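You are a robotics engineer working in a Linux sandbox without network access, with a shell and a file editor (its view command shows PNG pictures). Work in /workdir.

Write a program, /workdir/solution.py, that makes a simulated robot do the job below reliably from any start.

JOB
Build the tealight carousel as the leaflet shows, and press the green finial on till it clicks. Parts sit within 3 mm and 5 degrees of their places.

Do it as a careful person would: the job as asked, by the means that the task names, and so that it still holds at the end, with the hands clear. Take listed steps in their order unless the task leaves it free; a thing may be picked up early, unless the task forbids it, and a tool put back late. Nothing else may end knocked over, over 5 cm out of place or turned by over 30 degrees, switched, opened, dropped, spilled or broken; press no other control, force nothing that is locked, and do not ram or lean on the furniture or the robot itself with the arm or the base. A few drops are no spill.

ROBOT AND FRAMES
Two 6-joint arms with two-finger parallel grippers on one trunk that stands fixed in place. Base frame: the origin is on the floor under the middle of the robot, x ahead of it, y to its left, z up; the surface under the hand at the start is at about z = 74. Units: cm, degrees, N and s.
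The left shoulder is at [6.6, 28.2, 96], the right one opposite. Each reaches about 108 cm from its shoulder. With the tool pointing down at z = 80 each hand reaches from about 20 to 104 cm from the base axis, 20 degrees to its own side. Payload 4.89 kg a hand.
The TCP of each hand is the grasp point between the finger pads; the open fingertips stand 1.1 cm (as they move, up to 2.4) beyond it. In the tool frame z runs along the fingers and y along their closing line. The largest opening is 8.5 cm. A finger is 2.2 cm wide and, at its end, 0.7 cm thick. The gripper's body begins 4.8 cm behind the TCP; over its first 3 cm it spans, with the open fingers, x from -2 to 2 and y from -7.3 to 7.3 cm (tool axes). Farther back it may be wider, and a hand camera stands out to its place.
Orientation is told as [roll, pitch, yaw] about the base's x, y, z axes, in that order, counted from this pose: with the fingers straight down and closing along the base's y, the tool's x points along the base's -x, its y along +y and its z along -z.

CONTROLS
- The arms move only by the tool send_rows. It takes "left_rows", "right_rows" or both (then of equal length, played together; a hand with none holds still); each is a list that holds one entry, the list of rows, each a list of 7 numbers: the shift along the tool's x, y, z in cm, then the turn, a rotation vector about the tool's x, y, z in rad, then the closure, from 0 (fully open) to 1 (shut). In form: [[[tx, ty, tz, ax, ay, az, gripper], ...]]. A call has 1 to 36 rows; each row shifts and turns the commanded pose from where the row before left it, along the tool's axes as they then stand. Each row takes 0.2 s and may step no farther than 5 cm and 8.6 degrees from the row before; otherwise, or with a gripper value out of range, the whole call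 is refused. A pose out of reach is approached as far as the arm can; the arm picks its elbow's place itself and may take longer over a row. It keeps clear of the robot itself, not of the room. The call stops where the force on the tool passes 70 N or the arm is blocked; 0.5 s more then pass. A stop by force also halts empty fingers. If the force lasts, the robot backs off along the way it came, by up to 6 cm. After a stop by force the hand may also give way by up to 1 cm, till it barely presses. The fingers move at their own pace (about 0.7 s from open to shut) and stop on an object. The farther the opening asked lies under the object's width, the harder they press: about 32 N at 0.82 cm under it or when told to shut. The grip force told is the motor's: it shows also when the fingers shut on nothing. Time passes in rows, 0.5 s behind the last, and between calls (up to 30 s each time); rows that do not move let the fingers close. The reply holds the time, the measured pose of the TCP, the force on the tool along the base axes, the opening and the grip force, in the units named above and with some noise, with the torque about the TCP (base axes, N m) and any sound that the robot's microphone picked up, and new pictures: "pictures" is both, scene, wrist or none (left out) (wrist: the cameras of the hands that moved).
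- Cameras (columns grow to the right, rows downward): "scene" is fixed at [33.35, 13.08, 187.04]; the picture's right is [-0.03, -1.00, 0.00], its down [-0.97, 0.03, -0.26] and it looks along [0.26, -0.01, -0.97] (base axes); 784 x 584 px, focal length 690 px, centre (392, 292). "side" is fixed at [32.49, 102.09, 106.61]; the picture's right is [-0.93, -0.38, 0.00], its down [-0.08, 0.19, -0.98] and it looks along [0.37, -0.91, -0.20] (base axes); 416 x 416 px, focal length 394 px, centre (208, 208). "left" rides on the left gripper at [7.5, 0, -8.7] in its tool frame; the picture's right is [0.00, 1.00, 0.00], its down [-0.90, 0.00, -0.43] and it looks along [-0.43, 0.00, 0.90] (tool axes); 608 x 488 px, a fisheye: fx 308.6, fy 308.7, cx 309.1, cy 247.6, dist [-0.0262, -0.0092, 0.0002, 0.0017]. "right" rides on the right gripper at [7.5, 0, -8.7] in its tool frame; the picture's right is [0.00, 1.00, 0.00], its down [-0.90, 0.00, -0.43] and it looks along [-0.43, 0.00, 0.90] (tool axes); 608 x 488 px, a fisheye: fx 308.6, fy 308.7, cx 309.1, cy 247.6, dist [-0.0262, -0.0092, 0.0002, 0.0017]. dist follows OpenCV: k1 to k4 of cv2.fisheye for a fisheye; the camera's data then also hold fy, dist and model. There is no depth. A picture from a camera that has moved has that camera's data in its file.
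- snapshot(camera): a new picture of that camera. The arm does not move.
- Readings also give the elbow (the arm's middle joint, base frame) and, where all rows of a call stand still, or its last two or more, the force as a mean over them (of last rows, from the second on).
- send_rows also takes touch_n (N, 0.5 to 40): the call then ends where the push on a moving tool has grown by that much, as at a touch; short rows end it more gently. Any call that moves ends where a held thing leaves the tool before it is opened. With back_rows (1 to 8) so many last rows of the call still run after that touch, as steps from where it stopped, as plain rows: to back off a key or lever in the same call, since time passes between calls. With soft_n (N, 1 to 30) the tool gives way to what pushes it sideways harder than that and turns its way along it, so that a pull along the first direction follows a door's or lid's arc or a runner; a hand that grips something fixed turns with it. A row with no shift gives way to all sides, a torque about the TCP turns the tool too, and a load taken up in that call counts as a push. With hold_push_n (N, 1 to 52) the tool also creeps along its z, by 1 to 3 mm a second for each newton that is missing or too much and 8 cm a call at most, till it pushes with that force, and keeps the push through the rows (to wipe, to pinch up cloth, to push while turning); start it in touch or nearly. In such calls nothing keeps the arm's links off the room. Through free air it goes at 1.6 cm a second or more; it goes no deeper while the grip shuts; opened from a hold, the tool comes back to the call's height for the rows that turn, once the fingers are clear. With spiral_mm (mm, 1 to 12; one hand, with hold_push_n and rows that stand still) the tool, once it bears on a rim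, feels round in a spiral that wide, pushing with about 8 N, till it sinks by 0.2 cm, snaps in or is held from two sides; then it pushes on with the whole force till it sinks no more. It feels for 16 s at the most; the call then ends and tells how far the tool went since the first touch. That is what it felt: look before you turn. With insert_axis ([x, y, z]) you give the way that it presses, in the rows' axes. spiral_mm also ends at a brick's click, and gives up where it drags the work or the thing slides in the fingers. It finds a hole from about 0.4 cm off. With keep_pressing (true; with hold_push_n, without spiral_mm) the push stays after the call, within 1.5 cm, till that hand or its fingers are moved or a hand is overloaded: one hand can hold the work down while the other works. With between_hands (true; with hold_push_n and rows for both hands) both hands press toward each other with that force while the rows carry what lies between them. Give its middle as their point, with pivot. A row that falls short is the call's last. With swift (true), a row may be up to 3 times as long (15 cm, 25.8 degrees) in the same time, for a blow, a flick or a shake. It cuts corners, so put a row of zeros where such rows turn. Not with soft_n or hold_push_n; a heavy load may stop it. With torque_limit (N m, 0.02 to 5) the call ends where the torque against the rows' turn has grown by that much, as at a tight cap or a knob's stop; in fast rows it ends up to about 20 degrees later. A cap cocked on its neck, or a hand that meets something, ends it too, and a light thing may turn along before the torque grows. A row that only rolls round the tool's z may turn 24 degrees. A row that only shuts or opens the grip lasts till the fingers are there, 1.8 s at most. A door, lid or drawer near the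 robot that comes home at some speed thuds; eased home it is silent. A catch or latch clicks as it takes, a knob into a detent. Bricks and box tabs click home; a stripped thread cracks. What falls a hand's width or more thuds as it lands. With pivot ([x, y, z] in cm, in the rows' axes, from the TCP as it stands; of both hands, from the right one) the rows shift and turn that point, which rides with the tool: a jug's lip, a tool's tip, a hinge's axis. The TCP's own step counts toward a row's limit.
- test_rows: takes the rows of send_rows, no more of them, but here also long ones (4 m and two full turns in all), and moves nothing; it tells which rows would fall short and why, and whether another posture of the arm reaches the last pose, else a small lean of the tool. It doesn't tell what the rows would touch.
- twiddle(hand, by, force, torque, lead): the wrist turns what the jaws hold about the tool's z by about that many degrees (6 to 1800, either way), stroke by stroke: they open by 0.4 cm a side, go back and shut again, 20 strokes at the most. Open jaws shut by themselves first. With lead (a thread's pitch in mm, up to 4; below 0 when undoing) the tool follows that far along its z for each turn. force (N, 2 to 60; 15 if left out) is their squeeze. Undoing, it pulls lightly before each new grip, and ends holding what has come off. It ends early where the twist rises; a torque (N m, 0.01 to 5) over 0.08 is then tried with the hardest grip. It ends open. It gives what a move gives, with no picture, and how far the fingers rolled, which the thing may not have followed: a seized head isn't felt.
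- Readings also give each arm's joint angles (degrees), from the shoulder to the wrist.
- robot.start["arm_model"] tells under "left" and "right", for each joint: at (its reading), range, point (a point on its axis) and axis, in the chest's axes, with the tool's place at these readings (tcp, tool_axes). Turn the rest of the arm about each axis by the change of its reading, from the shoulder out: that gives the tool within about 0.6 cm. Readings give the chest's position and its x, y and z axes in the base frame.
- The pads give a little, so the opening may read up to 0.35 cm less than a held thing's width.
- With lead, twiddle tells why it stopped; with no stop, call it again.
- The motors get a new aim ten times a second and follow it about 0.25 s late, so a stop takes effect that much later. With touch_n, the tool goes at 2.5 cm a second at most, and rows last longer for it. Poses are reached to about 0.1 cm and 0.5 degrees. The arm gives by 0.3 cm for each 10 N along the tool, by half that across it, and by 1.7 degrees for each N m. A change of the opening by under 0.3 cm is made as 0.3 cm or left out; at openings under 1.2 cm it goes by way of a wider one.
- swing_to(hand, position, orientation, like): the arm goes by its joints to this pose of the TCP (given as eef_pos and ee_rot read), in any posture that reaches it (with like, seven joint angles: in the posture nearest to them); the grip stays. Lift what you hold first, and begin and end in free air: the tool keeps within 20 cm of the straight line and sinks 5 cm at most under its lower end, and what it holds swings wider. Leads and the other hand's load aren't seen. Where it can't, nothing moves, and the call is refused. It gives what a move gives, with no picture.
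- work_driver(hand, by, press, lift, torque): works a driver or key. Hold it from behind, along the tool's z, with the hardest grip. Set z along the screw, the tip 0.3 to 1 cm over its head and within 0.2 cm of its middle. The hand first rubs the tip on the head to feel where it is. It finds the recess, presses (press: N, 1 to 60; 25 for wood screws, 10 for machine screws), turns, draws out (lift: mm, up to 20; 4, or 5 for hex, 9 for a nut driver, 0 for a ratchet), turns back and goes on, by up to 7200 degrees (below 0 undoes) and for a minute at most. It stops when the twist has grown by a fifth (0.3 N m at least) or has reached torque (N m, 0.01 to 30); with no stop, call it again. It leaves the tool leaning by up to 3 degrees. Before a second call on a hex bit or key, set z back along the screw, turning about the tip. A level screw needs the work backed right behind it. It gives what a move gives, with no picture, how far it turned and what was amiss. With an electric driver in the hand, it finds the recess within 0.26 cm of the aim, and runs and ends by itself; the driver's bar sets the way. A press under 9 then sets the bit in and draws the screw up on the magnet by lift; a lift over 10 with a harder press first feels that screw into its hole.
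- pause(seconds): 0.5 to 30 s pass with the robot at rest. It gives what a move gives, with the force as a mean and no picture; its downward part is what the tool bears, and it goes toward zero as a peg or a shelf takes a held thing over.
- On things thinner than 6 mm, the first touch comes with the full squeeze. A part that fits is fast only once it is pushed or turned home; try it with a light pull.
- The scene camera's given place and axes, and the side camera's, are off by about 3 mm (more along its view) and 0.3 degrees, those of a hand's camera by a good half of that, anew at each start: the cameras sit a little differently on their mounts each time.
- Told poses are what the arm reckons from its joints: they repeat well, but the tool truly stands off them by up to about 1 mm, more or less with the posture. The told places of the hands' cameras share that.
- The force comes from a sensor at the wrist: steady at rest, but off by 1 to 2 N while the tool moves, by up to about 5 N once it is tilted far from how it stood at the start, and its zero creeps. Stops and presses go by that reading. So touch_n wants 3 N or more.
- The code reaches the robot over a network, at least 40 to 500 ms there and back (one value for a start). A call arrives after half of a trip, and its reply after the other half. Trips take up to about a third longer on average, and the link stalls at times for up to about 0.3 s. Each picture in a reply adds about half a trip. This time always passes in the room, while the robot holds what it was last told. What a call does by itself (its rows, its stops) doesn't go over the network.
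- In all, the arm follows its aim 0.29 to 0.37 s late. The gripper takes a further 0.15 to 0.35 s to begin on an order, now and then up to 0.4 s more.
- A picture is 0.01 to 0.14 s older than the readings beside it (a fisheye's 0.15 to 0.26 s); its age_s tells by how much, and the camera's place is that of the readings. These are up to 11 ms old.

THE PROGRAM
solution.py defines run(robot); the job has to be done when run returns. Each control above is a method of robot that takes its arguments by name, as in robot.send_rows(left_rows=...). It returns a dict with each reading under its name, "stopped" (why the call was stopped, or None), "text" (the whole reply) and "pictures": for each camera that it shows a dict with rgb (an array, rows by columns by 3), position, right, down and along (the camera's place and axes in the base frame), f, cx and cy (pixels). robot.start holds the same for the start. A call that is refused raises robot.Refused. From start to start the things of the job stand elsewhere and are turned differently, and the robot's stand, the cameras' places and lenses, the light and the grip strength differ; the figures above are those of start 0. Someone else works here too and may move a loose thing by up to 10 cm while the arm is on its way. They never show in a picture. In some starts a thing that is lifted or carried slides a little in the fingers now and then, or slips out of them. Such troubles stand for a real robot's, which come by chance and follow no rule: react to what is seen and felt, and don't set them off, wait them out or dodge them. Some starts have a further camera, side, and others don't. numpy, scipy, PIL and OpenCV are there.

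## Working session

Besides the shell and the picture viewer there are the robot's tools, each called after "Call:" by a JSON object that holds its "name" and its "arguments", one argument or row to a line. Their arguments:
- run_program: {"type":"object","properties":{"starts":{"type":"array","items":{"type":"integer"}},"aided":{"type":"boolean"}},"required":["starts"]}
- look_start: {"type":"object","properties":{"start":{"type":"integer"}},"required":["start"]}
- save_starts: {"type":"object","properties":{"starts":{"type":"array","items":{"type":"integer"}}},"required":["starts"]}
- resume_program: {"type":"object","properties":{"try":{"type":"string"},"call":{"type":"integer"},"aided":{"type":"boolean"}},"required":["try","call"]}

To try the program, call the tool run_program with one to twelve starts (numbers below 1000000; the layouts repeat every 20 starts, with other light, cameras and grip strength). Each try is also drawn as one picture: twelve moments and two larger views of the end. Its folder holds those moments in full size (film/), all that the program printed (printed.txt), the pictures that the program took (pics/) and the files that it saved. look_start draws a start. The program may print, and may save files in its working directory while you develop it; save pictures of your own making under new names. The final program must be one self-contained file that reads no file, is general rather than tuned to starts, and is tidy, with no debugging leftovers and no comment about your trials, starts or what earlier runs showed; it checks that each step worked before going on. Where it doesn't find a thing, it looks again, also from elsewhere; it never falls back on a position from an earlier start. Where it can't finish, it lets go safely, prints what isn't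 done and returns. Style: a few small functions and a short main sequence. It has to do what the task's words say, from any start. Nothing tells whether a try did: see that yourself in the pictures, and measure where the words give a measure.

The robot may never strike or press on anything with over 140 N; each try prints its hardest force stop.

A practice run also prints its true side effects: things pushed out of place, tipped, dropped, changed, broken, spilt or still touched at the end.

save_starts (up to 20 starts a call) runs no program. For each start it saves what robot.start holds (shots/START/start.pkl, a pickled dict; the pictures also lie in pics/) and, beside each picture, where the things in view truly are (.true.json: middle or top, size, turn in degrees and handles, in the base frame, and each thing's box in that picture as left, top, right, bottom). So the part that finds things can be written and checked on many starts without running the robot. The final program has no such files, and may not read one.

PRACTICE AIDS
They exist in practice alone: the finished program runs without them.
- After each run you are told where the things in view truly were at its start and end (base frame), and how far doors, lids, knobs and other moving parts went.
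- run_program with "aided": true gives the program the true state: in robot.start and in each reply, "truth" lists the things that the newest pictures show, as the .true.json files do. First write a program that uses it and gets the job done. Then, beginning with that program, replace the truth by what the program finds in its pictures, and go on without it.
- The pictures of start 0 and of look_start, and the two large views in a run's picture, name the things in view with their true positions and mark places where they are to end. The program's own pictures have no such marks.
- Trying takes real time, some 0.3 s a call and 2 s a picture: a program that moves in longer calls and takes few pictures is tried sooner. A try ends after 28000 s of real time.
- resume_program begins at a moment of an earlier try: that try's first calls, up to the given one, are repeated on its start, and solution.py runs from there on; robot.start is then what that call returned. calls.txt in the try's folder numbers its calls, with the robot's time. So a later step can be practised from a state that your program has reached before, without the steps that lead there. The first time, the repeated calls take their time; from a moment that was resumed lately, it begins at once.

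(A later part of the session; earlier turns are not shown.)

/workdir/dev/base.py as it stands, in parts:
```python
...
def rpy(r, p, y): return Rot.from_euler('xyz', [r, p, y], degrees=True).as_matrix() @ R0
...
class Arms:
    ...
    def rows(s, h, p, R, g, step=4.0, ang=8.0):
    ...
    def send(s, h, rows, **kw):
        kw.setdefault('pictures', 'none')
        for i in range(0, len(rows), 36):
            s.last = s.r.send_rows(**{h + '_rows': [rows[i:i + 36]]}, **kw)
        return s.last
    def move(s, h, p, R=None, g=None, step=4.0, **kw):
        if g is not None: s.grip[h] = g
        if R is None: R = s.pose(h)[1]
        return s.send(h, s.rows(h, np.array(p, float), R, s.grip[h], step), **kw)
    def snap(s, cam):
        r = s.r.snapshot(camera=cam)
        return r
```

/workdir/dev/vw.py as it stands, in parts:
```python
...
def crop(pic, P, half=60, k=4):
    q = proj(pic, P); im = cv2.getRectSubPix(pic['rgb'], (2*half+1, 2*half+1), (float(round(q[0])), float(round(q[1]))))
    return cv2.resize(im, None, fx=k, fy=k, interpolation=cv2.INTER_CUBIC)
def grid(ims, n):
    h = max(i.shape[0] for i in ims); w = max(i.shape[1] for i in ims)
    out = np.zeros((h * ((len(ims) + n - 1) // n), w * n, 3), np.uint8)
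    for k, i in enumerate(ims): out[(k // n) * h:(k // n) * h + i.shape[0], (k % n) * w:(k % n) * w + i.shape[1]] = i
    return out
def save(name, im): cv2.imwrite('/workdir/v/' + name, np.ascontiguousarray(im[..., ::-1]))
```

View /workdir/v/a.png

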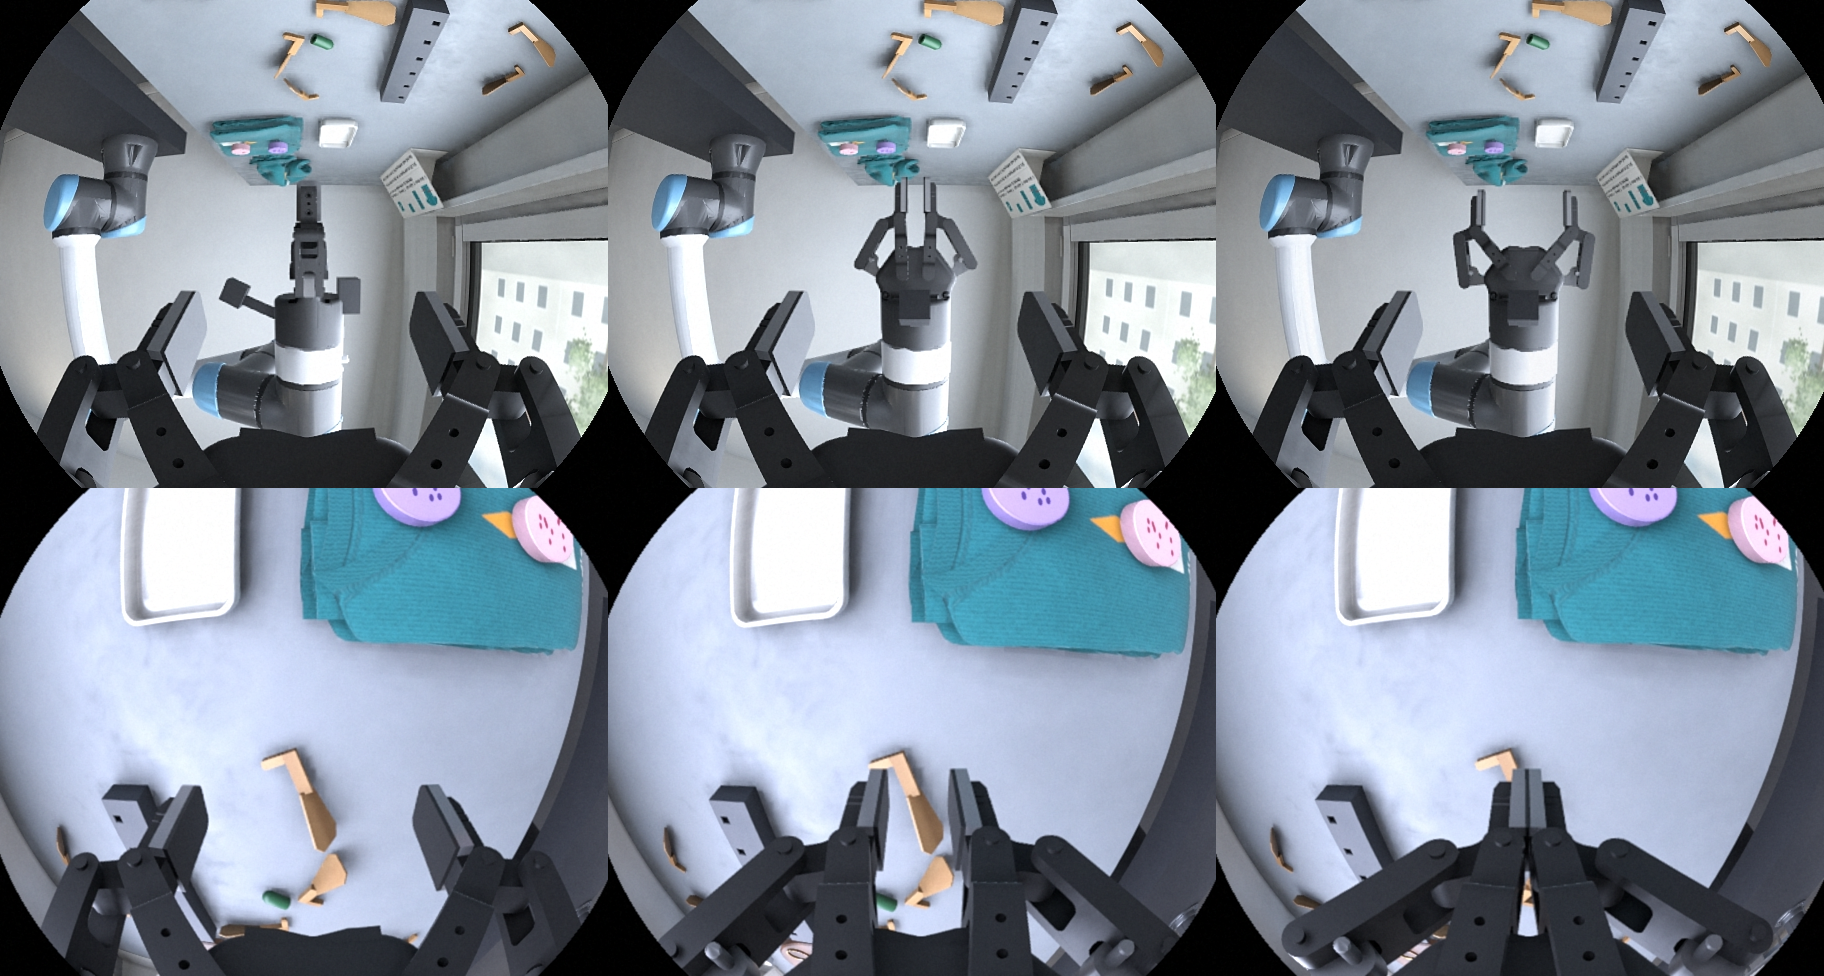

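```bash
cd /workdir/dev
cat > p1_geometry.py <<'EOF'
"""Builds the tealight carousel: tealights, mast, spindle, hub, vanes and finial, in that order."""
import itertools
from dataclasses import dataclass, field

import cv2
import numpy as np
from scipy.spatial import ConvexHull, cKDTree
from scipy.spatial.transform import Rotation

X, Y, Z = np.eye(3)


# ---------------------------------------------------------------- poses (4 x 4, cm and degrees)

def pose(position=(0, 0, 0), axes=None):
    T = np.eye(4)
    T[:3, 3] = position
    if axes is not None:
        T[:3, :3] = axes
    return T


def shift(x=0.0, y=0.0, z=0.0):
    return pose((x, y, z))


def turn(axis, degrees):
    return pose(axes=Rotation.from_rotvec(np.radians(degrees) * np.asarray(axis, float)).as_matrix())


def twist(step):
    """The pose of a six-vector: a shift, then a rotation vector in rad."""
    return pose(step[:3], cv2.Rodrigues(np.asarray(step[3:6], float))[0])


def untwist(T):
    return np.r_[T[:3, 3], Rotation.from_matrix(T[:3, :3]).as_rotvec()]


def inv(T):
    return np.linalg.inv(T)


def apply(T, points):
    return np.asarray(points, float) @ np.swapaxes(T[..., :3, :3], -1, -2) + T[..., None, :3, 3].reshape(
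        T.shape[:-2] + (1,) * (T.ndim > 2) + (3,))


def norm(v):
    return np.linalg.norm(v, axis=-1)


def unit(v):
    return v / (norm(v)[..., None] + 1e-12)


def angle(a, b):
    return np.degrees(np.arccos(np.clip(np.sum(unit(a) * unit(b), -1), -1, 1)))


def heading(T):
    return np.degrees(np.arctan2(T[1, 0], T[0, 0]))


def wrap(degrees, period=360.0):
    return (degrees + period / 2) % period - period / 2


# ---------------------------------------------------------------- shapes

def box(x, y, z):
    return np.array(list(itertools.product(x, y, z)), float)


def circle(radius, z, sides=40):
    a = np.linspace(0, 2 * np.pi, sides, endpoint=False)
    return np.c_[radius * np.cos(a), radius * np.sin(a), np.full(sides, z)]


def lathe(*profile, sides=40):
    return np.vstack([circle(radius, z, sides) for radius, z in profile])


def square(half, z):
    return circle(half * np.sqrt(2), z, 8)[1::2]


def edge_samples(a, b, normal_1, normal_2, pitch):
    """Rows of point, tangent and the two faces' normals, along the edge from a to b."""
    count = max(1, round(norm(b - a) / pitch))
    points = a + np.outer((np.arange(count) + 0.5) / count, b - a)
    return np.hstack([points, np.tile(np.r_[unit(b - a), normal_1, normal_2], (count, 1))])


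class Shape:
    """Convex solids, with the rims of upward holes as level outlines that run anticlockwise."""

    def __init__(self, solids, rims=(), pitch=0.15):
        self.solids = [np.asarray(solid, float) for solid in solids]
        self.planes, rows = [], []
        for solid in self.solids:
            hull = ConvexHull(solid)
            self.planes.append(np.unique(hull.equations.round(5), axis=0))
            for face, others in enumerate(hull.neighbors):
                for corner, other in enumerate(others):
                    normals = hull.equations[[face, other], :3]
                    if face < other and normals[0] @ normals[1] < 0.99999:
                        rows.append(edge_samples(*solid[np.delete(hull.simplices[face], corner)], *normals, pitch))
        for rim in rims:
            for a, b in zip(rim, np.roll(rim, -1, 0)):
                rows.append(edge_samples(a, b, Z, np.cross(Z, unit(b - a)), pitch))
        self.edges = np.vstack(rows).reshape(-1, 4, 3)
        self.corners = np.vstack(self.solids)
        self.middle = (self.corners.min(0) + self.corners.max(0)) / 2
        self.radius = norm(self.corners - self.middle).max()

    def hides(self, points, eye, grow=-0.02):
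        """Which of the points lie in or behind this shape as seen from eye, all in its own frame."""
        hidden = np.zeros(len(points), bool)
        for planes in self.planes:
            height = points @ planes[:, :3].T + planes[:, 3] - grow
            slope = (eye - points) @ planes[:, :3].T + 1e-12
            crossing = -height / slope
            enter = np.where(slope < 0, crossing, 0).max(1)
            hidden |= np.maximum(enter, 0) < np.where(slope > 0, crossing, 1).min(1)
        return hidden
EOF
cat > fitdev.py <<'EOF'
from p1_geometry import *
import pickle, vw
from scipy.optimize import least_squares
from base import rpy
class View:
    def __init__(s, pic, hand=None, tool=None, gap=None):
        s.pic=pic; s.rgb=pic['rgb']; s.hand=hand; s.tool=tool; s.gap=gap
        s.told=pose(pic['position'], Rotation.from_matrix(np.array([pic['right'],pic['down'],pic['along']]).T).as_matrix())
        s.fix=np.eye(4); s.img=cv2.GaussianBlur(s.rgb.astype(np.float32),(0,0),0.6)
    @property
    def cam(s): return s.told@s.fix
    def project(s,P):
        d=apply(inv(s.cam),P); x,y,z=d[...,0],d[...,1],d[...,2]; p=s.pic
        if 'dist' not in p: return np.stack([p['cx']+p['f']*x/z,p['cy']+p['f']*y/z],-1)
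        r=np.hypot(x,y)+1e-12; t=np.arctan2(r,z); k=p['dist']; t2=t*t
        sc=t*(1+t2*(k[0]+t2*(k[1]+t2*(k[2]+t2*k[3]))))/r
        return np.stack([p['cx']+p['f']*sc*x,p['cy']+p['fy']*sc*y],-1)
    def ray(s,q):
        p=s.pic; u=np.array([(q[0]-p['cx'])/p['f'],(q[1]-p['cy'])/p.get('fy',p['f'])])
        if 'dist' not in p: d=np.r_[u,1]
        else:
            td=np.hypot(*u); t=td; k=p['dist']
            for _ in range(8): t2=t*t; t=td/(1+t2*(k[0]+t2*(k[1]+t2*(k[2]+t2*k[3]))))
            d=np.r_[u/td*np.sin(t),np.cos(t)]
        return s.cam[:3,:3]@unit(d)
def visible(view, shape, T, blockers=()):
    eye=apply(inv(T),view.cam[:3,3]); E=shape.edges
    f1=np.sum((eye-E[:,0])*E[:,2],1)>0; f2=np.sum((eye-E[:,0])*E[:,3],1)>0
    E=E[(f1!=f2)|(f1&f2&(np.sum(E[:,2]*E[:,3],1)<0.8))]
    E=E[~shape.hides(E[:,0],eye)]
    for sh,B in blockers:
        E=E[~sh.hides(apply(inv(B)@T,E[:,0]),apply(inv(B),view.cam[:3,3]),0.1)]
    q=view.project(apply(T,E[:,0])); t=unit(view.project(apply(T,E[:,0]+0.02*E[:,1]))-q)
    ok=(q[:,0]>8)&(q[:,1]>8)&(q[:,0]<view.rgb.shape[1]-8)&(q[:,1]<view.rgb.shape[0]-8)
    return E[ok],q[ok],t[ok]
def search(view,q,t,reach):
    n=np.c_[-t[:,1],t[:,0]]; s=np.arange(-reach-1,reach+1.01,0.5); prof=0
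    for a in (-1.5,0,1.5):
        g=(q[:,None]+a*t[:,None]+s[None,:,None]*n[:,None]).astype(np.float32)
        prof=prof+cv2.remap(view.img,g[...,0],g[...,1],cv2.INTER_LINEAR)/3
    G=norm(prof[:,2:]-prof[:,:-2]); s=s[1:-1]
    peak=(G[:,1:-1]>=G[:,:-2])&(G[:,1:-1]>=G[:,2:])
    sc=peak*np.sqrt(G[:,1:-1])*np.exp(-0.5*(s[1:-1]/(0.6*reach))**2); k=sc.argmax(1)+1; i=np.arange(len(q))
    a,b,c=G[i,k-1],G[i,k],G[i,k+1]; off=s[k]+0.25*(a-c)/np.minimum(a-2*b+c,-1e-6)
    ok=(sc.max(1)>0)&(b>8)
    return q+off[:,None]*n,n,ok,b
def load(run):
    S=pickle.load(open(f'/workdir/runs/{run}/shots.pkl','rb')); V=[]
    for s in S:
        h=s['hand']
        if 'last' in s: s['pos']=s['last'][h+'_eef_pos']; s['rot']=s['last'][h+'_ee_rot']; s['gap']=s['last'][h+'_finger_gap']
        v=View(s['pic'],h,pose(s['pos'],rpy(*s['rot'])),s['gap']); v.last=s.get('last'); V.append(v)
    return V
def rough_hand(gap):
    g=gap/2; tip=2.4-1.3*(gap/8.53)**2.3
    return Shape([box((-1.15,1.15),(s*g,s*(g+1.3)),(tip-4.2,tip)) for s in (1,-1)]+[box((-2,2),(s*g,s*7.3),(tip-12,tip-3.6)) for s in (1,-1)]+[box((-3,3),(-4,4),(-12,-4.8))],pitch=5)
def overlay(view, items, centre, half=70, k=5):
    c=np.round(view.project(np.array(centre,float))).astype(int); x0,y0=c[0]-half,c[1]-half
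    im=cv2.resize(cv2.getRectSubPix(view.rgb,(2*half+1,2*half+1),(float(c[0]),float(c[1]))),None,fx=k,fy=k,interpolation=cv2.INTER_CUBIC)
    for sh,T in items:
        E,q,t=visible(view,sh,T)
        for p in q: cv2.circle(im,(int(round((p[0]-x0+.5)*k-.5)),int(round((p[1]-y0+.5)*k-.5))),1,(0,0,255),-1)
    return im
def bundle(x0, build, reaches, verbose=True, prior=None):
    """build(x) -> list of (view, shape, pose); may set view.fix"""
    x=np.array(x0,float)
    for reach in reaches:
        obs=[]
        for v,sh,T in build(x):
            E,q,t=visible(v,sh,T,[(rough_hand(v.gap),v.tool)] if v.tool is not None and not getattr(v,'own',0) else [])
            m,n,ok,g=search(v,q,t,reach); obs.append((m[ok],n[ok],t[ok],q[ok]))
        xs=x.copy()
        def res(x):
            out=[]
            for (v,sh,T),(m,n,t0,q0) in zip(build(x),obs):
                E,q,t=visible(v,sh,T)
                f=lambda t:3*np.c_[t[:,0]**2-t[:,1]**2,2*t[:,0]*t[:,1]]
                i=cKDTree(np.c_[q,f(t)]).query(np.c_[q0,f(t0)])[1]
                nn=np.c_[-t[i,1],t[i,0]]; nn*=np.sign(np.sum(nn*n,1))[:,None]
                out.append(np.sum((q[i]-m)*nn,1))
            return np.concatenate(out)
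        r=res(x); J=np.zeros((len(r),len(x)))
        for j in range(len(x)):
            d=np.zeros(len(x)); d[j]=5e-4; J[:,j]=(res(x+d)-r)/5e-4
        good=np.abs(J).max(1)<1500; J=J[good]; r=r[good]
        dx=np.zeros(len(x)); pw=np.full(len(x),2.) if prior is None else 1/np.array(prior)
        for _ in range(10):
            e=r+J@dx; w=1/(1+(e/max(0.5,reach/5))**2)**2
            dx=-np.linalg.solve(J.T@(J*w[:,None])+np.diag(pw**2),J.T@(w*r)+pw**2*(x-x0))
        x=x+dx
        if verbose: print(reach,len(r),'med',np.median(np.abs(e)).round(3),'in1',np.mean(np.abs(e)<1).round(2))
    build(x)
    return x
EOF
cat > t1.py <<'EOF'
from fitdev import *
V=load('003_start0')
np.set_printoptions(precision=3,suppress=True,linewidth=200)
ims=[]
for i in (16,15):
    ims.append(vw.crop(V[i].pic,[63.8,7.8,77.5],60,4))
ims.append(vw.crop(V[16].pic,[59.5,12,76],60,4))
ims.append(vw.crop(V[17].pic,[58,3,75.5],60,4))
ims.append(vw.crop(V[42].pic,[60,0,75.5],60,4))
ims.append(vw.crop(V[16].pic,[60.2,23.4,77],60,4))
vw.save('a.png',vw.grid(ims,3))
EOF
python3 t1.py
```

```text
(no output)
```

View /workdir/v/a.png

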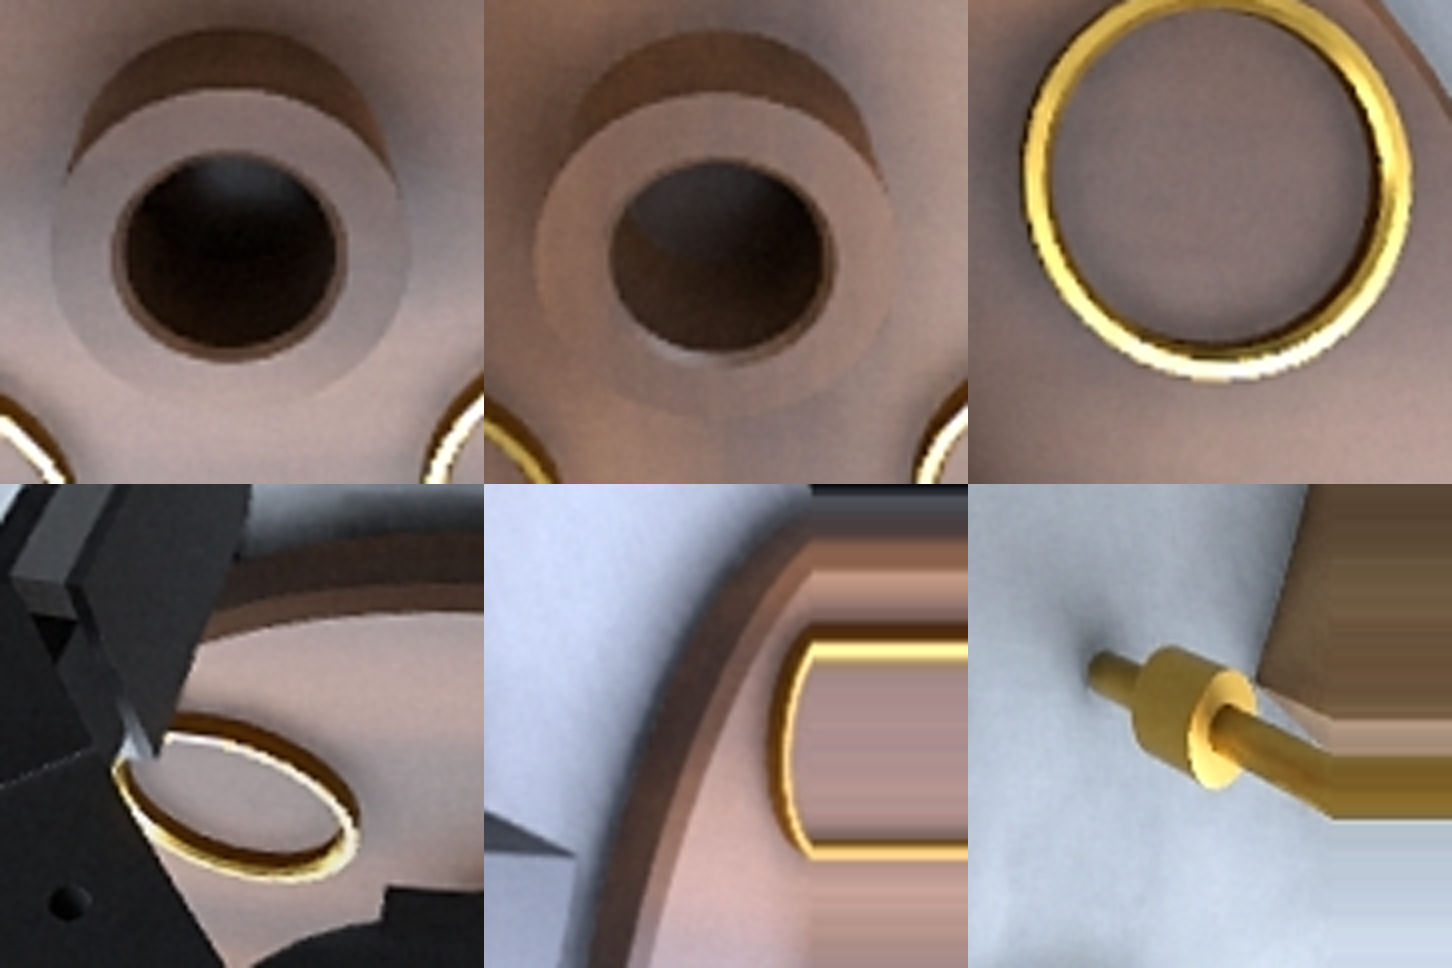

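```bash
cd /workdir; cat > solution.py <<'EOF'
import sys; sys.path.insert(0, '/workdir/dev')
from base import *
def run(robot):
    A = Arms(robot); shots=[]
    def show(t, h='right'): print(t, A.last['clock'], A.last[h+'_eef_pos'], A.last[h+'_ee_rot'], A.last[h+'_finger_gap'], A.last[h+'_finger_force'], A.last[h+'_force'], A.last['stopped'])
    def shot(h, tag):
        A.send(h, [[0,0,0,0,0,0,A.grip[h]]]*2)
        p = A.snap(h)['pictures'][h]
        shots.append(dict(tag=tag, pic=p, hand=h, last={k:v for k,v in A.last.items() if k!='pictures'}))
        print(len(shots)-1, tag, end=' '); show('',h)
    def view(h, tag, c, d, R):
        A.move(h, np.array(c)-R[:,2]*d, R); shot(h, tag)
    def touch(h, p):
        A.move(h, [p[0],p[1],80], rpy(0,0,0), 1); A.move(h, [p[0],p[1],77.2], rpy(0,0,0), 1)
        A.send(h, [[0,0,.05,0,0,0,1]]*30, touch_n=3); show('touch',h); print(A.last['text'][:200])
        A.last = robot.pause(seconds=1); show('pause',h)
        A.send(h, [[0,0,-1,0,0,0,1]]); show('up1',h)
        A.move(h, [p[0],p[1],86], rpy(0,0,0), 0)
    hub=[37.9,13.5,76.6]
    for h in ('left','right'):
        A.move(h, [38,13.5,95], rpy(0,0,0))
        for y in (0,-60,-120,-60,0,60,120,60):
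            view(h,'hub',hub,5,rpy(0,0,y))
        for r,p in ((30,0),(-30,0),(0,25),(0,-15)):
            view(h,'hub',hub,5,rpy(r,p,0))
        A.move(h, [38,13.5,86], rpy(0,0,0))
        touch(h,[37,6]); shot(h,'table')
        if h=='left':
            view(h,'tea',[47.6,10.2,75.5],5,rpy(-40,0,0)); view(h,'tea',[47.6,10.2,75.5],5,rpy(0,-20,0))
            A.move(h, [55,15,92], rpy(0,0,0))
            view(h,'spindle',[60.2,23.4,79],6,rpy(0,-30,0)); view(h,'spindle',[60.2,23.4,79],6,rpy(0,-40,20))
            A.move(h, [52,25,92], rpy(0,-30,0))
            view(h,'mast',[59.7,36.8,82],8,rpy(0,-30,0)); view(h,'mast',[59.7,36.8,86],4,rpy(0,10,0))
            A.move(h, [55,25,98], rpy(0,0,0))
            view(h,'base',[63.8,7.8,77],10,rpy(0,-25,0)); view(h,'base',[63.8,7.8,77],10,rpy(-35,0,0)); view(h,'base',[63.8,7.8,77],8,rpy(0,25,0))
            A.move(h, [45,50,105], rpy(0,0,0))
    h='right'
    A.move(h, [46,-20,90], rpy(0,0,0))
    for r,p in ((35,0),(-30,0),(0,30),(0,-30)):
        view(h,'vane4',[46.1,-20.5,75.1],6,rpy(r,p,0))
    view(h,'finial',[52.1,-17.1,75],5,rpy(0,-35,0)); view(h,'finial',[52.1,-17.1,75],5,rpy(0,-40,-34))
    A.move(h, [55,-20,90], rpy(0,0,0))
    view(h,'holder',[65.5,-19.1,76],14,rpy(0,0,0)); view(h,'holder',[65.5,-19.1,76],10,rpy(0,-20,50))
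    A.move(h, [40,-60,108], rpy(0,0,0)); A.move('left', [35,62,108], rpy(0,0,0))
    shots.append(dict(tag='scene',pic=A.snap('scene')['pictures']['scene'],hand='left',last={k:v for k,v in A.last.items() if k!='pictures'}))
    pickle.dump(shots, open('shots.pkl','wb'))
EOF
```

```text
(no output)
```

Call:
{"name": "run_program", "arguments": {
  "starts": [0]
}}

```text
start 0: the program ran to its end; ended at 207 s after 152 calls; force stops 0; side effects: none; picture: runs/005_start0/film.png
truly, at the start (base frame, cm): carousel base middle [63.8, 7.8, 76.0], turned -86.0 degrees; tealight middle [40.6, 22.2, 75.1], turned -24.0 degrees; tealight middle [68.1, 24.7, 75.1], turned 98.0 degrees; tealight middle [80.8, 14.9, 75.1], turned 24.0 degrees; tealight middle [47.6, 10.2, 75.1], turned 122.0 degrees; green mast middle [59.7, 36.8, 80.3], turned 74.0 degrees; brass spindle middle [60.2, 23.4, 77.5], turned -126.0 degrees; red hub middle [37.9, 13.5, 75.3], turned -176.0 degrees; wooden vane middle [55.9, -9.3, 75.1], turned 3.0 degrees; wooden vane middle [83.3, -6.9, 75.1], turned -20.0 degrees; wooden vane middle [84.3, -19.7, 75.1], turned -119.0 degrees; wooden vane middle [35.5, -2.3, 75.1], turned -13.0 degrees; wooden vane middle [46.1, -20.5, 75.1], turned -114.0 degrees; wooden vane middle [48.6, -32.6, 75.1], turned 111.0 degrees; green finial middle [52.1, -17.1, 74.9], turned -34.0 degrees; vane holder middle [65.5, -19.1, 75.4], turned -87.0 degrees
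truly, at the end (base frame, cm): carousel base middle [63.8, 7.8, 76.0], turned -86.0 degrees; tealight middle [40.6, 22.2, 75.1], turned -24.0 degrees; tealight middle [68.1, 24.7, 75.1], turned 98.0 degrees; tealight middle [80.8, 14.9, 75.1], turned 24.0 degrees; tealight middle [47.6, 10.2, 75.1], turned 122.0 degrees; green mast middle [59.7, 36.8, 80.3], turned 74.0 degrees; brass spindle middle [60.2, 23.4, 77.5], turned -126.0 degrees; red hub middle [37.9, 13.5, 75.3], turned -176.0 degrees; wooden vane middle [55.9, -9.3, 75.1], turned 3.0 degrees; wooden vane middle [83.3, -6.9, 75.1], turned -20.0 degrees; wooden vane middle [84.3, -19.7, 75.1], turned -119.0 degrees; wooden vane middle [35.5, -2.3, 75.1], turned -13.0 degrees; wooden vane middle [46.1, -20.5, 75.1], turned -114.0 degrees; wooden vane middle [48.0, -33.1, 75.1], turned 106.0 degrees; green finial middle [52.1, -17.1, 74.9], turned -34.0 degrees; purple tablet middle [41.9, -57.0, 79.0], turned -90.0 degrees
0 [67.18, 7.83, 84.27] [0.3, 25.1, 0.3] 8.53 0.1 [0.8, -0.1, -0.5] None
22 hub  109.9 [37.92, 13.56, 81.67] [0.0, 0.0, -0.1] 8.53 0.0 [-0.4, -0.2, -0.1] None
23 hub  113.9 [37.9, 13.49, 81.58] [-0.1, 0.0, -59.8] 8.53 0.1 [-0.2, 0.4, -0.3] None
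24 hub  117.9 [37.91, 13.48, 81.58] [0.0, 0.3, -119.8] 8.53 0.1 [0.0, 0.5, -0.1] None
25 hub  121.9 [37.9, 13.48, 81.58] [0.1, 0.3, -60.4] 8.53 0.1 [-0.4, 0.1, -0.4] None
26 hub  125.9 [37.89, 13.47, 81.58] [-0.1, 0.0, 0.2] 8.53 0.0 [-0.1, -0.2, -0.3] None
27 hub  129.9 [37.89, 13.46, 81.57] [0.0, 0.1, 59.9] 8.53 0.1 [-0.5, 0.1, -0.3] None
28 hub  133.9 [37.89, 13.45, 81.58] [0.1, 0.0, 119.9] 8.53 0.1 [-0.1, 0.0, 0.0] None
29 hub  137.9 [37.88, 13.63, 81.58] [0.0, 0.1, 60.2] 8.53 0.1 [-0.6, 0.0, -0.4] None
30 hub  142.2 [37.9, 10.93, 80.97] [30.2, -0.2, -0.2] 8.53 0.2 [-0.2, -0.2, -0.1] None
31 hub  146.2 [37.91, 16.03, 80.91] [-30.1, -0.1, 0.2] 8.53 0.0 [-0.6, 0.7, -0.5] None
32 hub  149.6 [40.04, 13.46, 81.07] [0.1, 25.1, 0.1] 8.53 0.1 [-0.2, 0.1, -0.7] None
33 hub  153.2 [36.61, 13.5, 81.46] [0.0, -15.0, 0.0] 8.53 0.0 [-0.2, 0.0, 0.1] None
touch 162.4 [37.05, 6.0, 76.37] [-0.2, 0.0, 0.1] 0.0 25.9 [-0.3, -0.1, 0.2] stopped in row 19 (right hand): the force on the tool changed by as much as was asked; the commanded pose now lies on the row's line, as far along as the tool got
clock: 162.4
left_eef_pos: [45.06, 50.08, 104.78]
left_ee_rot: [-0.2, 0.1, -0.1]
left_force: [-0.4, 0.3, 0.3]
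left_wrist_torque: [-0.04, -0.06, -0.02]
left_finger_gap: 8.53
left_finger_force: 0.1
left
pause 164.2 [37.05, 6.0, 76.37] [-0.2, 0.0, 0.1] 0.0 25.8 [-0.3, -0.1, 0.0] None
up1 165.2 [37.04, 5.97, 77.32] [-0.2, 0.1, 0.1] 0.0 25.7 [-0.1, 0.0, -0.1] None
34 table  167.9 [36.98, 5.97, 86.03] [0.3, 0.2, 0.1] 8.53 0.1 [-0.3, -0.1, -0.6] None
35 vane4  173.5 [46.11, -23.95, 80.05] [34.8, 0.0, 0.3] 8.53 0.0 [0.1, -0.2, 0.0] None
36 vane4  177.8 [46.1, -17.52, 80.3] [-30.0, 0.2, -0.1] 8.53 0.1 [-0.8, 0.1, -0.8] None
37 vane4  181.5 [49.1, -20.51, 80.32] [0.1, 29.7, 0.1] 8.53 0.2 [-0.1, 0.4, -0.6] None
38 vane4  185.5 [43.12, -20.48, 80.34] [-0.2, -29.7, -0.1] 8.53 0.2 [0.0, -0.2, 0.6] None
39 finial  188.3 [49.18, -17.12, 78.98] [0.0, -35.0, 0.3] 8.53 0.1 [-0.6, -0.1, 0.1] None
40 finial  191.8 [49.56, -15.28, 78.92] [-0.1, -40.4, -34.1] 8.53 0.0 [-0.6, 0.3, -0.2] None
41 holder  196.9 [65.5, -19.06, 90.01] [-0.2, 0.0, 0.3] 8.53 0.0 [-0.4, 0.2, -0.2] None
42 holder  200.7 [63.3, -21.67, 85.35] [-0.2, -20.2, 49.8] 8.53 0.0 [-0.1, -0.5, 0.4] None
```

```bash
cd /workdir/dev; grep -n "touch" ../runs/005_start0/printed.txt | cut -c1-100; grep -v -E "^(left|clock|stopped)" ../runs/005_start0/printed.txt | head -26 | tail -12| cut -c1-70; cat > t1.py <<'EOF'
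from fitdev import *
V=load('005_start0')
np.set_printoptions(precision=3,suppress=True,linewidth=200)
def hub(R,h,rh,half,rb):
    return Shape([lathe((R,0),(R,h))],[circle(rb,h,20)]+[apply(turn(Z,60*k)@shift(rh),square(half,h)) for k in range(6)],pitch=0.2)
out={}
for hand,idx in (('left',range(0,12)),('right',range(22,34))):
    def build(x):
        sh=hub(*x[12:17]); T=shift(37.9,13.5,74)@turn(Z,-176)@twist(x[:6])
        for i in idx: V[i].fix=twist(x[6:12])
        return [(V[i],sh,T) for i in idx]
    x0=np.r_[np.zeros(12),2.9,2.6,1.95,0.43,0.42]
    x=bundle(x0,build,(8,5,3,2),prior=[1]*3+[.002,.002,.1]+[.3]*3+[.005]*3+[.3]*5)
    print(hand,x[:6],x[6:9],np.degrees(x[9:12]),x[12:])
    out[hand]=twist(x[6:12])
    it=build(x)
    vw.save(f'{hand[0]}.png',vw.grid([overlay(v,[(s,T)],T[:3,3]+[0,0,2],70,3) for v,s,T in it[::2]],3))
pickle.dump(out,open('fix0.pkl','wb'))
EOF
time python3 t1.py
```

```text
13:touch 57.2 [37.0, 6.06, 76.45] [-0.2, 0.1, -0.3] 0.0 26.2 [-0.3, -0.2, 0.4] stopped in row 19 (le
46:touch 162.4 [37.05, 6.0, 76.37] [-0.2, 0.0, 0.1] 0.0 25.9 [-0.3, -0.1, 0.2] stopped in row 19 (ri
up1 59.9 [36.96, 6.07, 77.42] [-0.2, 0.1, -0.3] 0.0 25.9 [0.5, -0.1, -
12 table  62.6 [37.02, 6.03, 86.03] [0.1, -0.2, -0.1] 8.53 0.0 [-0.4, 
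13 tea  66.2 [47.54, 13.38, 79.28] [-40.0, 0.4, 0.2] 8.53 0.2 [-0.9, -
14 tea  69.8 [45.87, 10.21, 80.24] [-0.3, -20.3, -0.1] 8.53 0.0 [-0.8,
15 spindle  74.7 [57.22, 23.36, 84.18] [-0.2, -29.9, 0.2] 8.53 0.0 [-1
16 spindle  77.7 [56.54, 22.13, 83.62] [0.1, -40.4, 19.7] 8.53 0.1 [-1
17 mast  84.0 [55.6, 36.75, 88.92] [-0.1, -29.9, 0.1] 8.53 0.1 [-0.7, 
18 mast  87.4 [60.41, 36.78, 89.97] [0.3, 9.8, 0.1] 8.53 0.1 [0.0, -0.
19 base  92.6 [59.56, 7.79, 86.16] [0.2, -25.0, -0.1] 8.53 0.2 [-0.8, 
20 base  96.3 [63.86, 13.5, 85.15] [-35.3, -0.2, -0.1] 8.53 0.0 [-1.3,
21 base  100.0 [67.18, 7.83, 84.27] [0.3, 25.1, 0.3] 8.53 0.1 [0.8, -0
22 hub  109.9 [37.92, 13.56, 81.67] [0.0, 0.0, -0.1] 8.53 0.0 [-0.4, -
8 2942 med 0.218 in1 0.95
5 2970 med 0.197 in1 0.98
3 2966 med 0.198 in1 0.99
2 2962 med 0.197 in1 0.99
left [ 0.021  0.088 -0.034 -0.     0.001 -0.013] [ 0.069  0.093 -0.049] [0.134 0.08  0.11 ] [2.947 2.661 1.855 0.417 0.415]
8 2889 med 0.228 in1 0.93
5 2989 med 0.188 in1 0.98
3 2984 med 0.181 in1 0.98
2 2973 med 0.181 in1 0.99
right [-0.105 -0.053 -0.178  0.     0.001 -0.018] [-0.028 -0.156 -0.307] [0.084 0.066 0.357] [3.026 2.722 1.904 0.419 0.417]
real	0m3.160s
user	0m3.021s
sys	0m0.265s
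```

View /workdir/v/l.png

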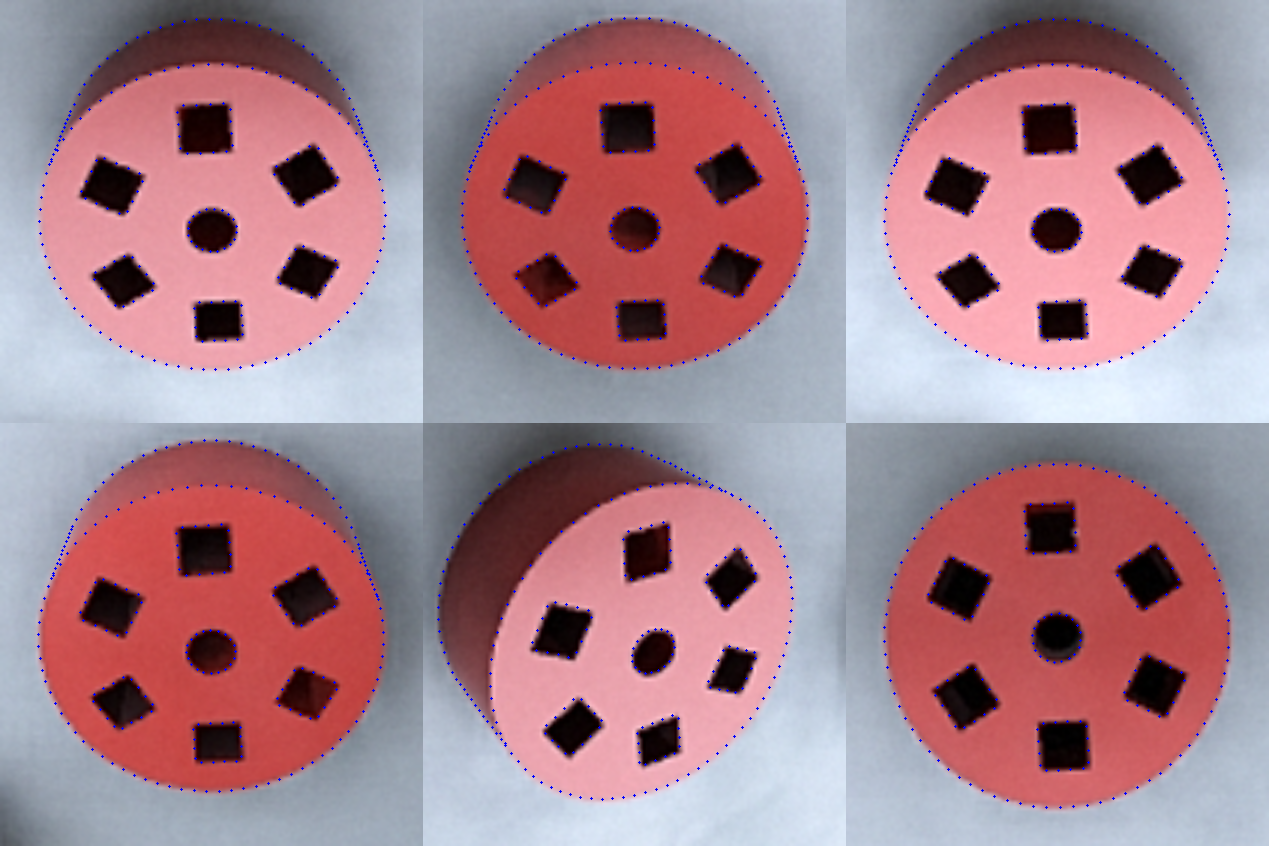

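```bash
cd /workdir/dev; cat > t1.py <<'EOF'
from fitdev import *
V=load('005_start0'); W=load('003_start0')
np.set_printoptions(precision=3,suppress=True,linewidth=200)
def hub(R,h,rh,half,rb):
    return Shape([lathe((R,0),(R,h))],[circle(rb,h,20)]+[apply(turn(Z,60*k)@shift(rh),square(half,h)) for k in range(6)],pitch=0.2)
out={}
for hand,idx in (('left',range(0,12)),('right',range(22,34))):
    def build(x):
        sh=hub(*x[12:17]); T=shift(37.9,13.5,74)@turn(Z,-176)@twist(x[:6])
        for i in idx: V[i].fix=twist(x[6:12])
        return [(V[i],sh,T) for i in idx]
    x0=np.r_[np.zeros(12),2.9,2.6,1.85,0.43,0.42]
    x=bundle(x0,build,(8,5,3,2),False,prior=[1]*3+[.002,.002,.1]+[.3]*3+[.003]*3+[.0001]+[.3]*4)
    print(hand,x[:6],x[6:9],np.degrees(x[9:12]),x[12:])
    out[hand]=twist(x[6:12])
pickle.dump(out,open('fix0.pkl','wb'))
for v in V+W: v.fix=out[v.hand]
ims=[]
def go(name,f,p0,T0,views,c,half,k,reaches=(8,5,3,2),rot=(.002,.002,.1),pr=.3,show=(0,-1)):
    def build(x):
        sh=f(*x[6:]); T=T0@twist(x[:6]); return [(v,sh,T) for v in views]
    x=bundle(np.r_[np.zeros(6),p0],build,reaches,False,prior=[1,1,.02,*rot]+[pr]*len(p0))
    print(name,x[:6],x[6:]); it=build(x)
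    for j in show: v,s,T=it[j]; ims.append(overlay(v,[(s,T)],apply(T,c),half,k))
def base(R,h0,R1,h,rs,hs,rh,d,ro,hr):
    return Shape([lathe((R,0),(R,h0),(R1,h),sides=64),lathe((rs,h),(rs,hs))]+[apply(turn(Z,45+90*k)@shift(d),lathe((ro,h),(ro,hr),sides=32)) for k in range(4)],[circle(rh,hs)],pitch=.4)
go('base',base,[9.8,1.2,9.5,1.6,1.9,4,1.2,6.5,2.3,2.0],shift(63.8,7.8,74)@turn(Z,-86),W[13:17]+V[19:22],[0,0,2],170,2,show=(3,4))
vw.save('a.png',vw.grid(ims,2)); ims.clear()
go('tea',lambda r,h:Shape([lathe((r,0),(r,h))]),[1.9,1.7],shift(47.6,10.2,74),W[17:19]+V[13:15],[0,0,1],60,3,show=(2,3))
def spindle(r0,z0,rc,z1,r1,z2,r2,z3): return Shape([lathe((r0,0),(r0,z0+.1),sides=20),lathe((rc,z0),(rc,z1),sides=24),lathe((r1,z1-.1),(r1,z2),(r2,z3),sides=20)])
go('spindle',spindle,[.38,1.6,.9,3.2,.38,6.8,.25,7],shift(60.2,23.4,74),W[9:12]+V[15:17],[0,0,3.5],60,3,show=(3,4))
go('mast',lambda r,h,rh:Shape([lathe((r,2.1),(r,h))],[circle(rh,h,20)]),[1.1,11.5,.42],shift(59.7,36.8,74.6),W[6:9]+V[17:19],[0,0,10],60,3,rot=(.03,.03,.001),show=(3,4))
go('finial',lambda r,h0,r1,h1,r2,h2:Shape([lathe((r,0),(r,h0),(r1,h1),(r2,h2),(.02,3.4),sides=24)]),[.9,2.6,.65,3.1,.3,3.35],shift(52.1,-17.1,74.9)@turn(Z,-34)@turn(Y,90)@shift(z=-1.7),W[35:42]+V[39:41],[0,0,1.7],60,3,rot=(.05,.01,.001),show=(2,8))
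vw.save('b.png',vw.grid(ims,4))
EOF
time python3 t1.py
```

```text
left [ 0.02   0.089  0.013 -0.     0.001 -0.012] [0.071 0.094 0.203] [0.092 0.065 0.061] [2.9   2.614 1.825 0.41  0.409]
right [-0.104 -0.053 -0.065  0.     0.001 -0.014] [-0.035 -0.117  0.357] [0.072 0.082 0.169] [2.9   2.609 1.824 0.401 0.4  ]
base [ 0.081  0.001  0.004  0.002  0.001 -0.01 ] [9.8   1.583 9.508 1.844 1.898 4.067 1.228 6.552 2.215 2.179]
tea [ 0.046 -0.107  0.005  0.    -0.001  0.034] [1.899 1.714]
spindle [ 0.024 -0.087  0.002  0.001 -0.001 -0.001] [0.372 1.86  0.906 3.259 0.389 6.814 0.266 7.046]
mast [-0.02  -0.107 -0.001 -0.    -0.001  0.   ] [ 1.093 11.554  0.477]
finial [ 0.023  0.148  0.037 -0.003 -0.003 -0.   ] [0.884 2.674 0.623 3.151 0.391 3.309]
real	0m9.421s
user	0m9.210s
sys	0m0.404s
```

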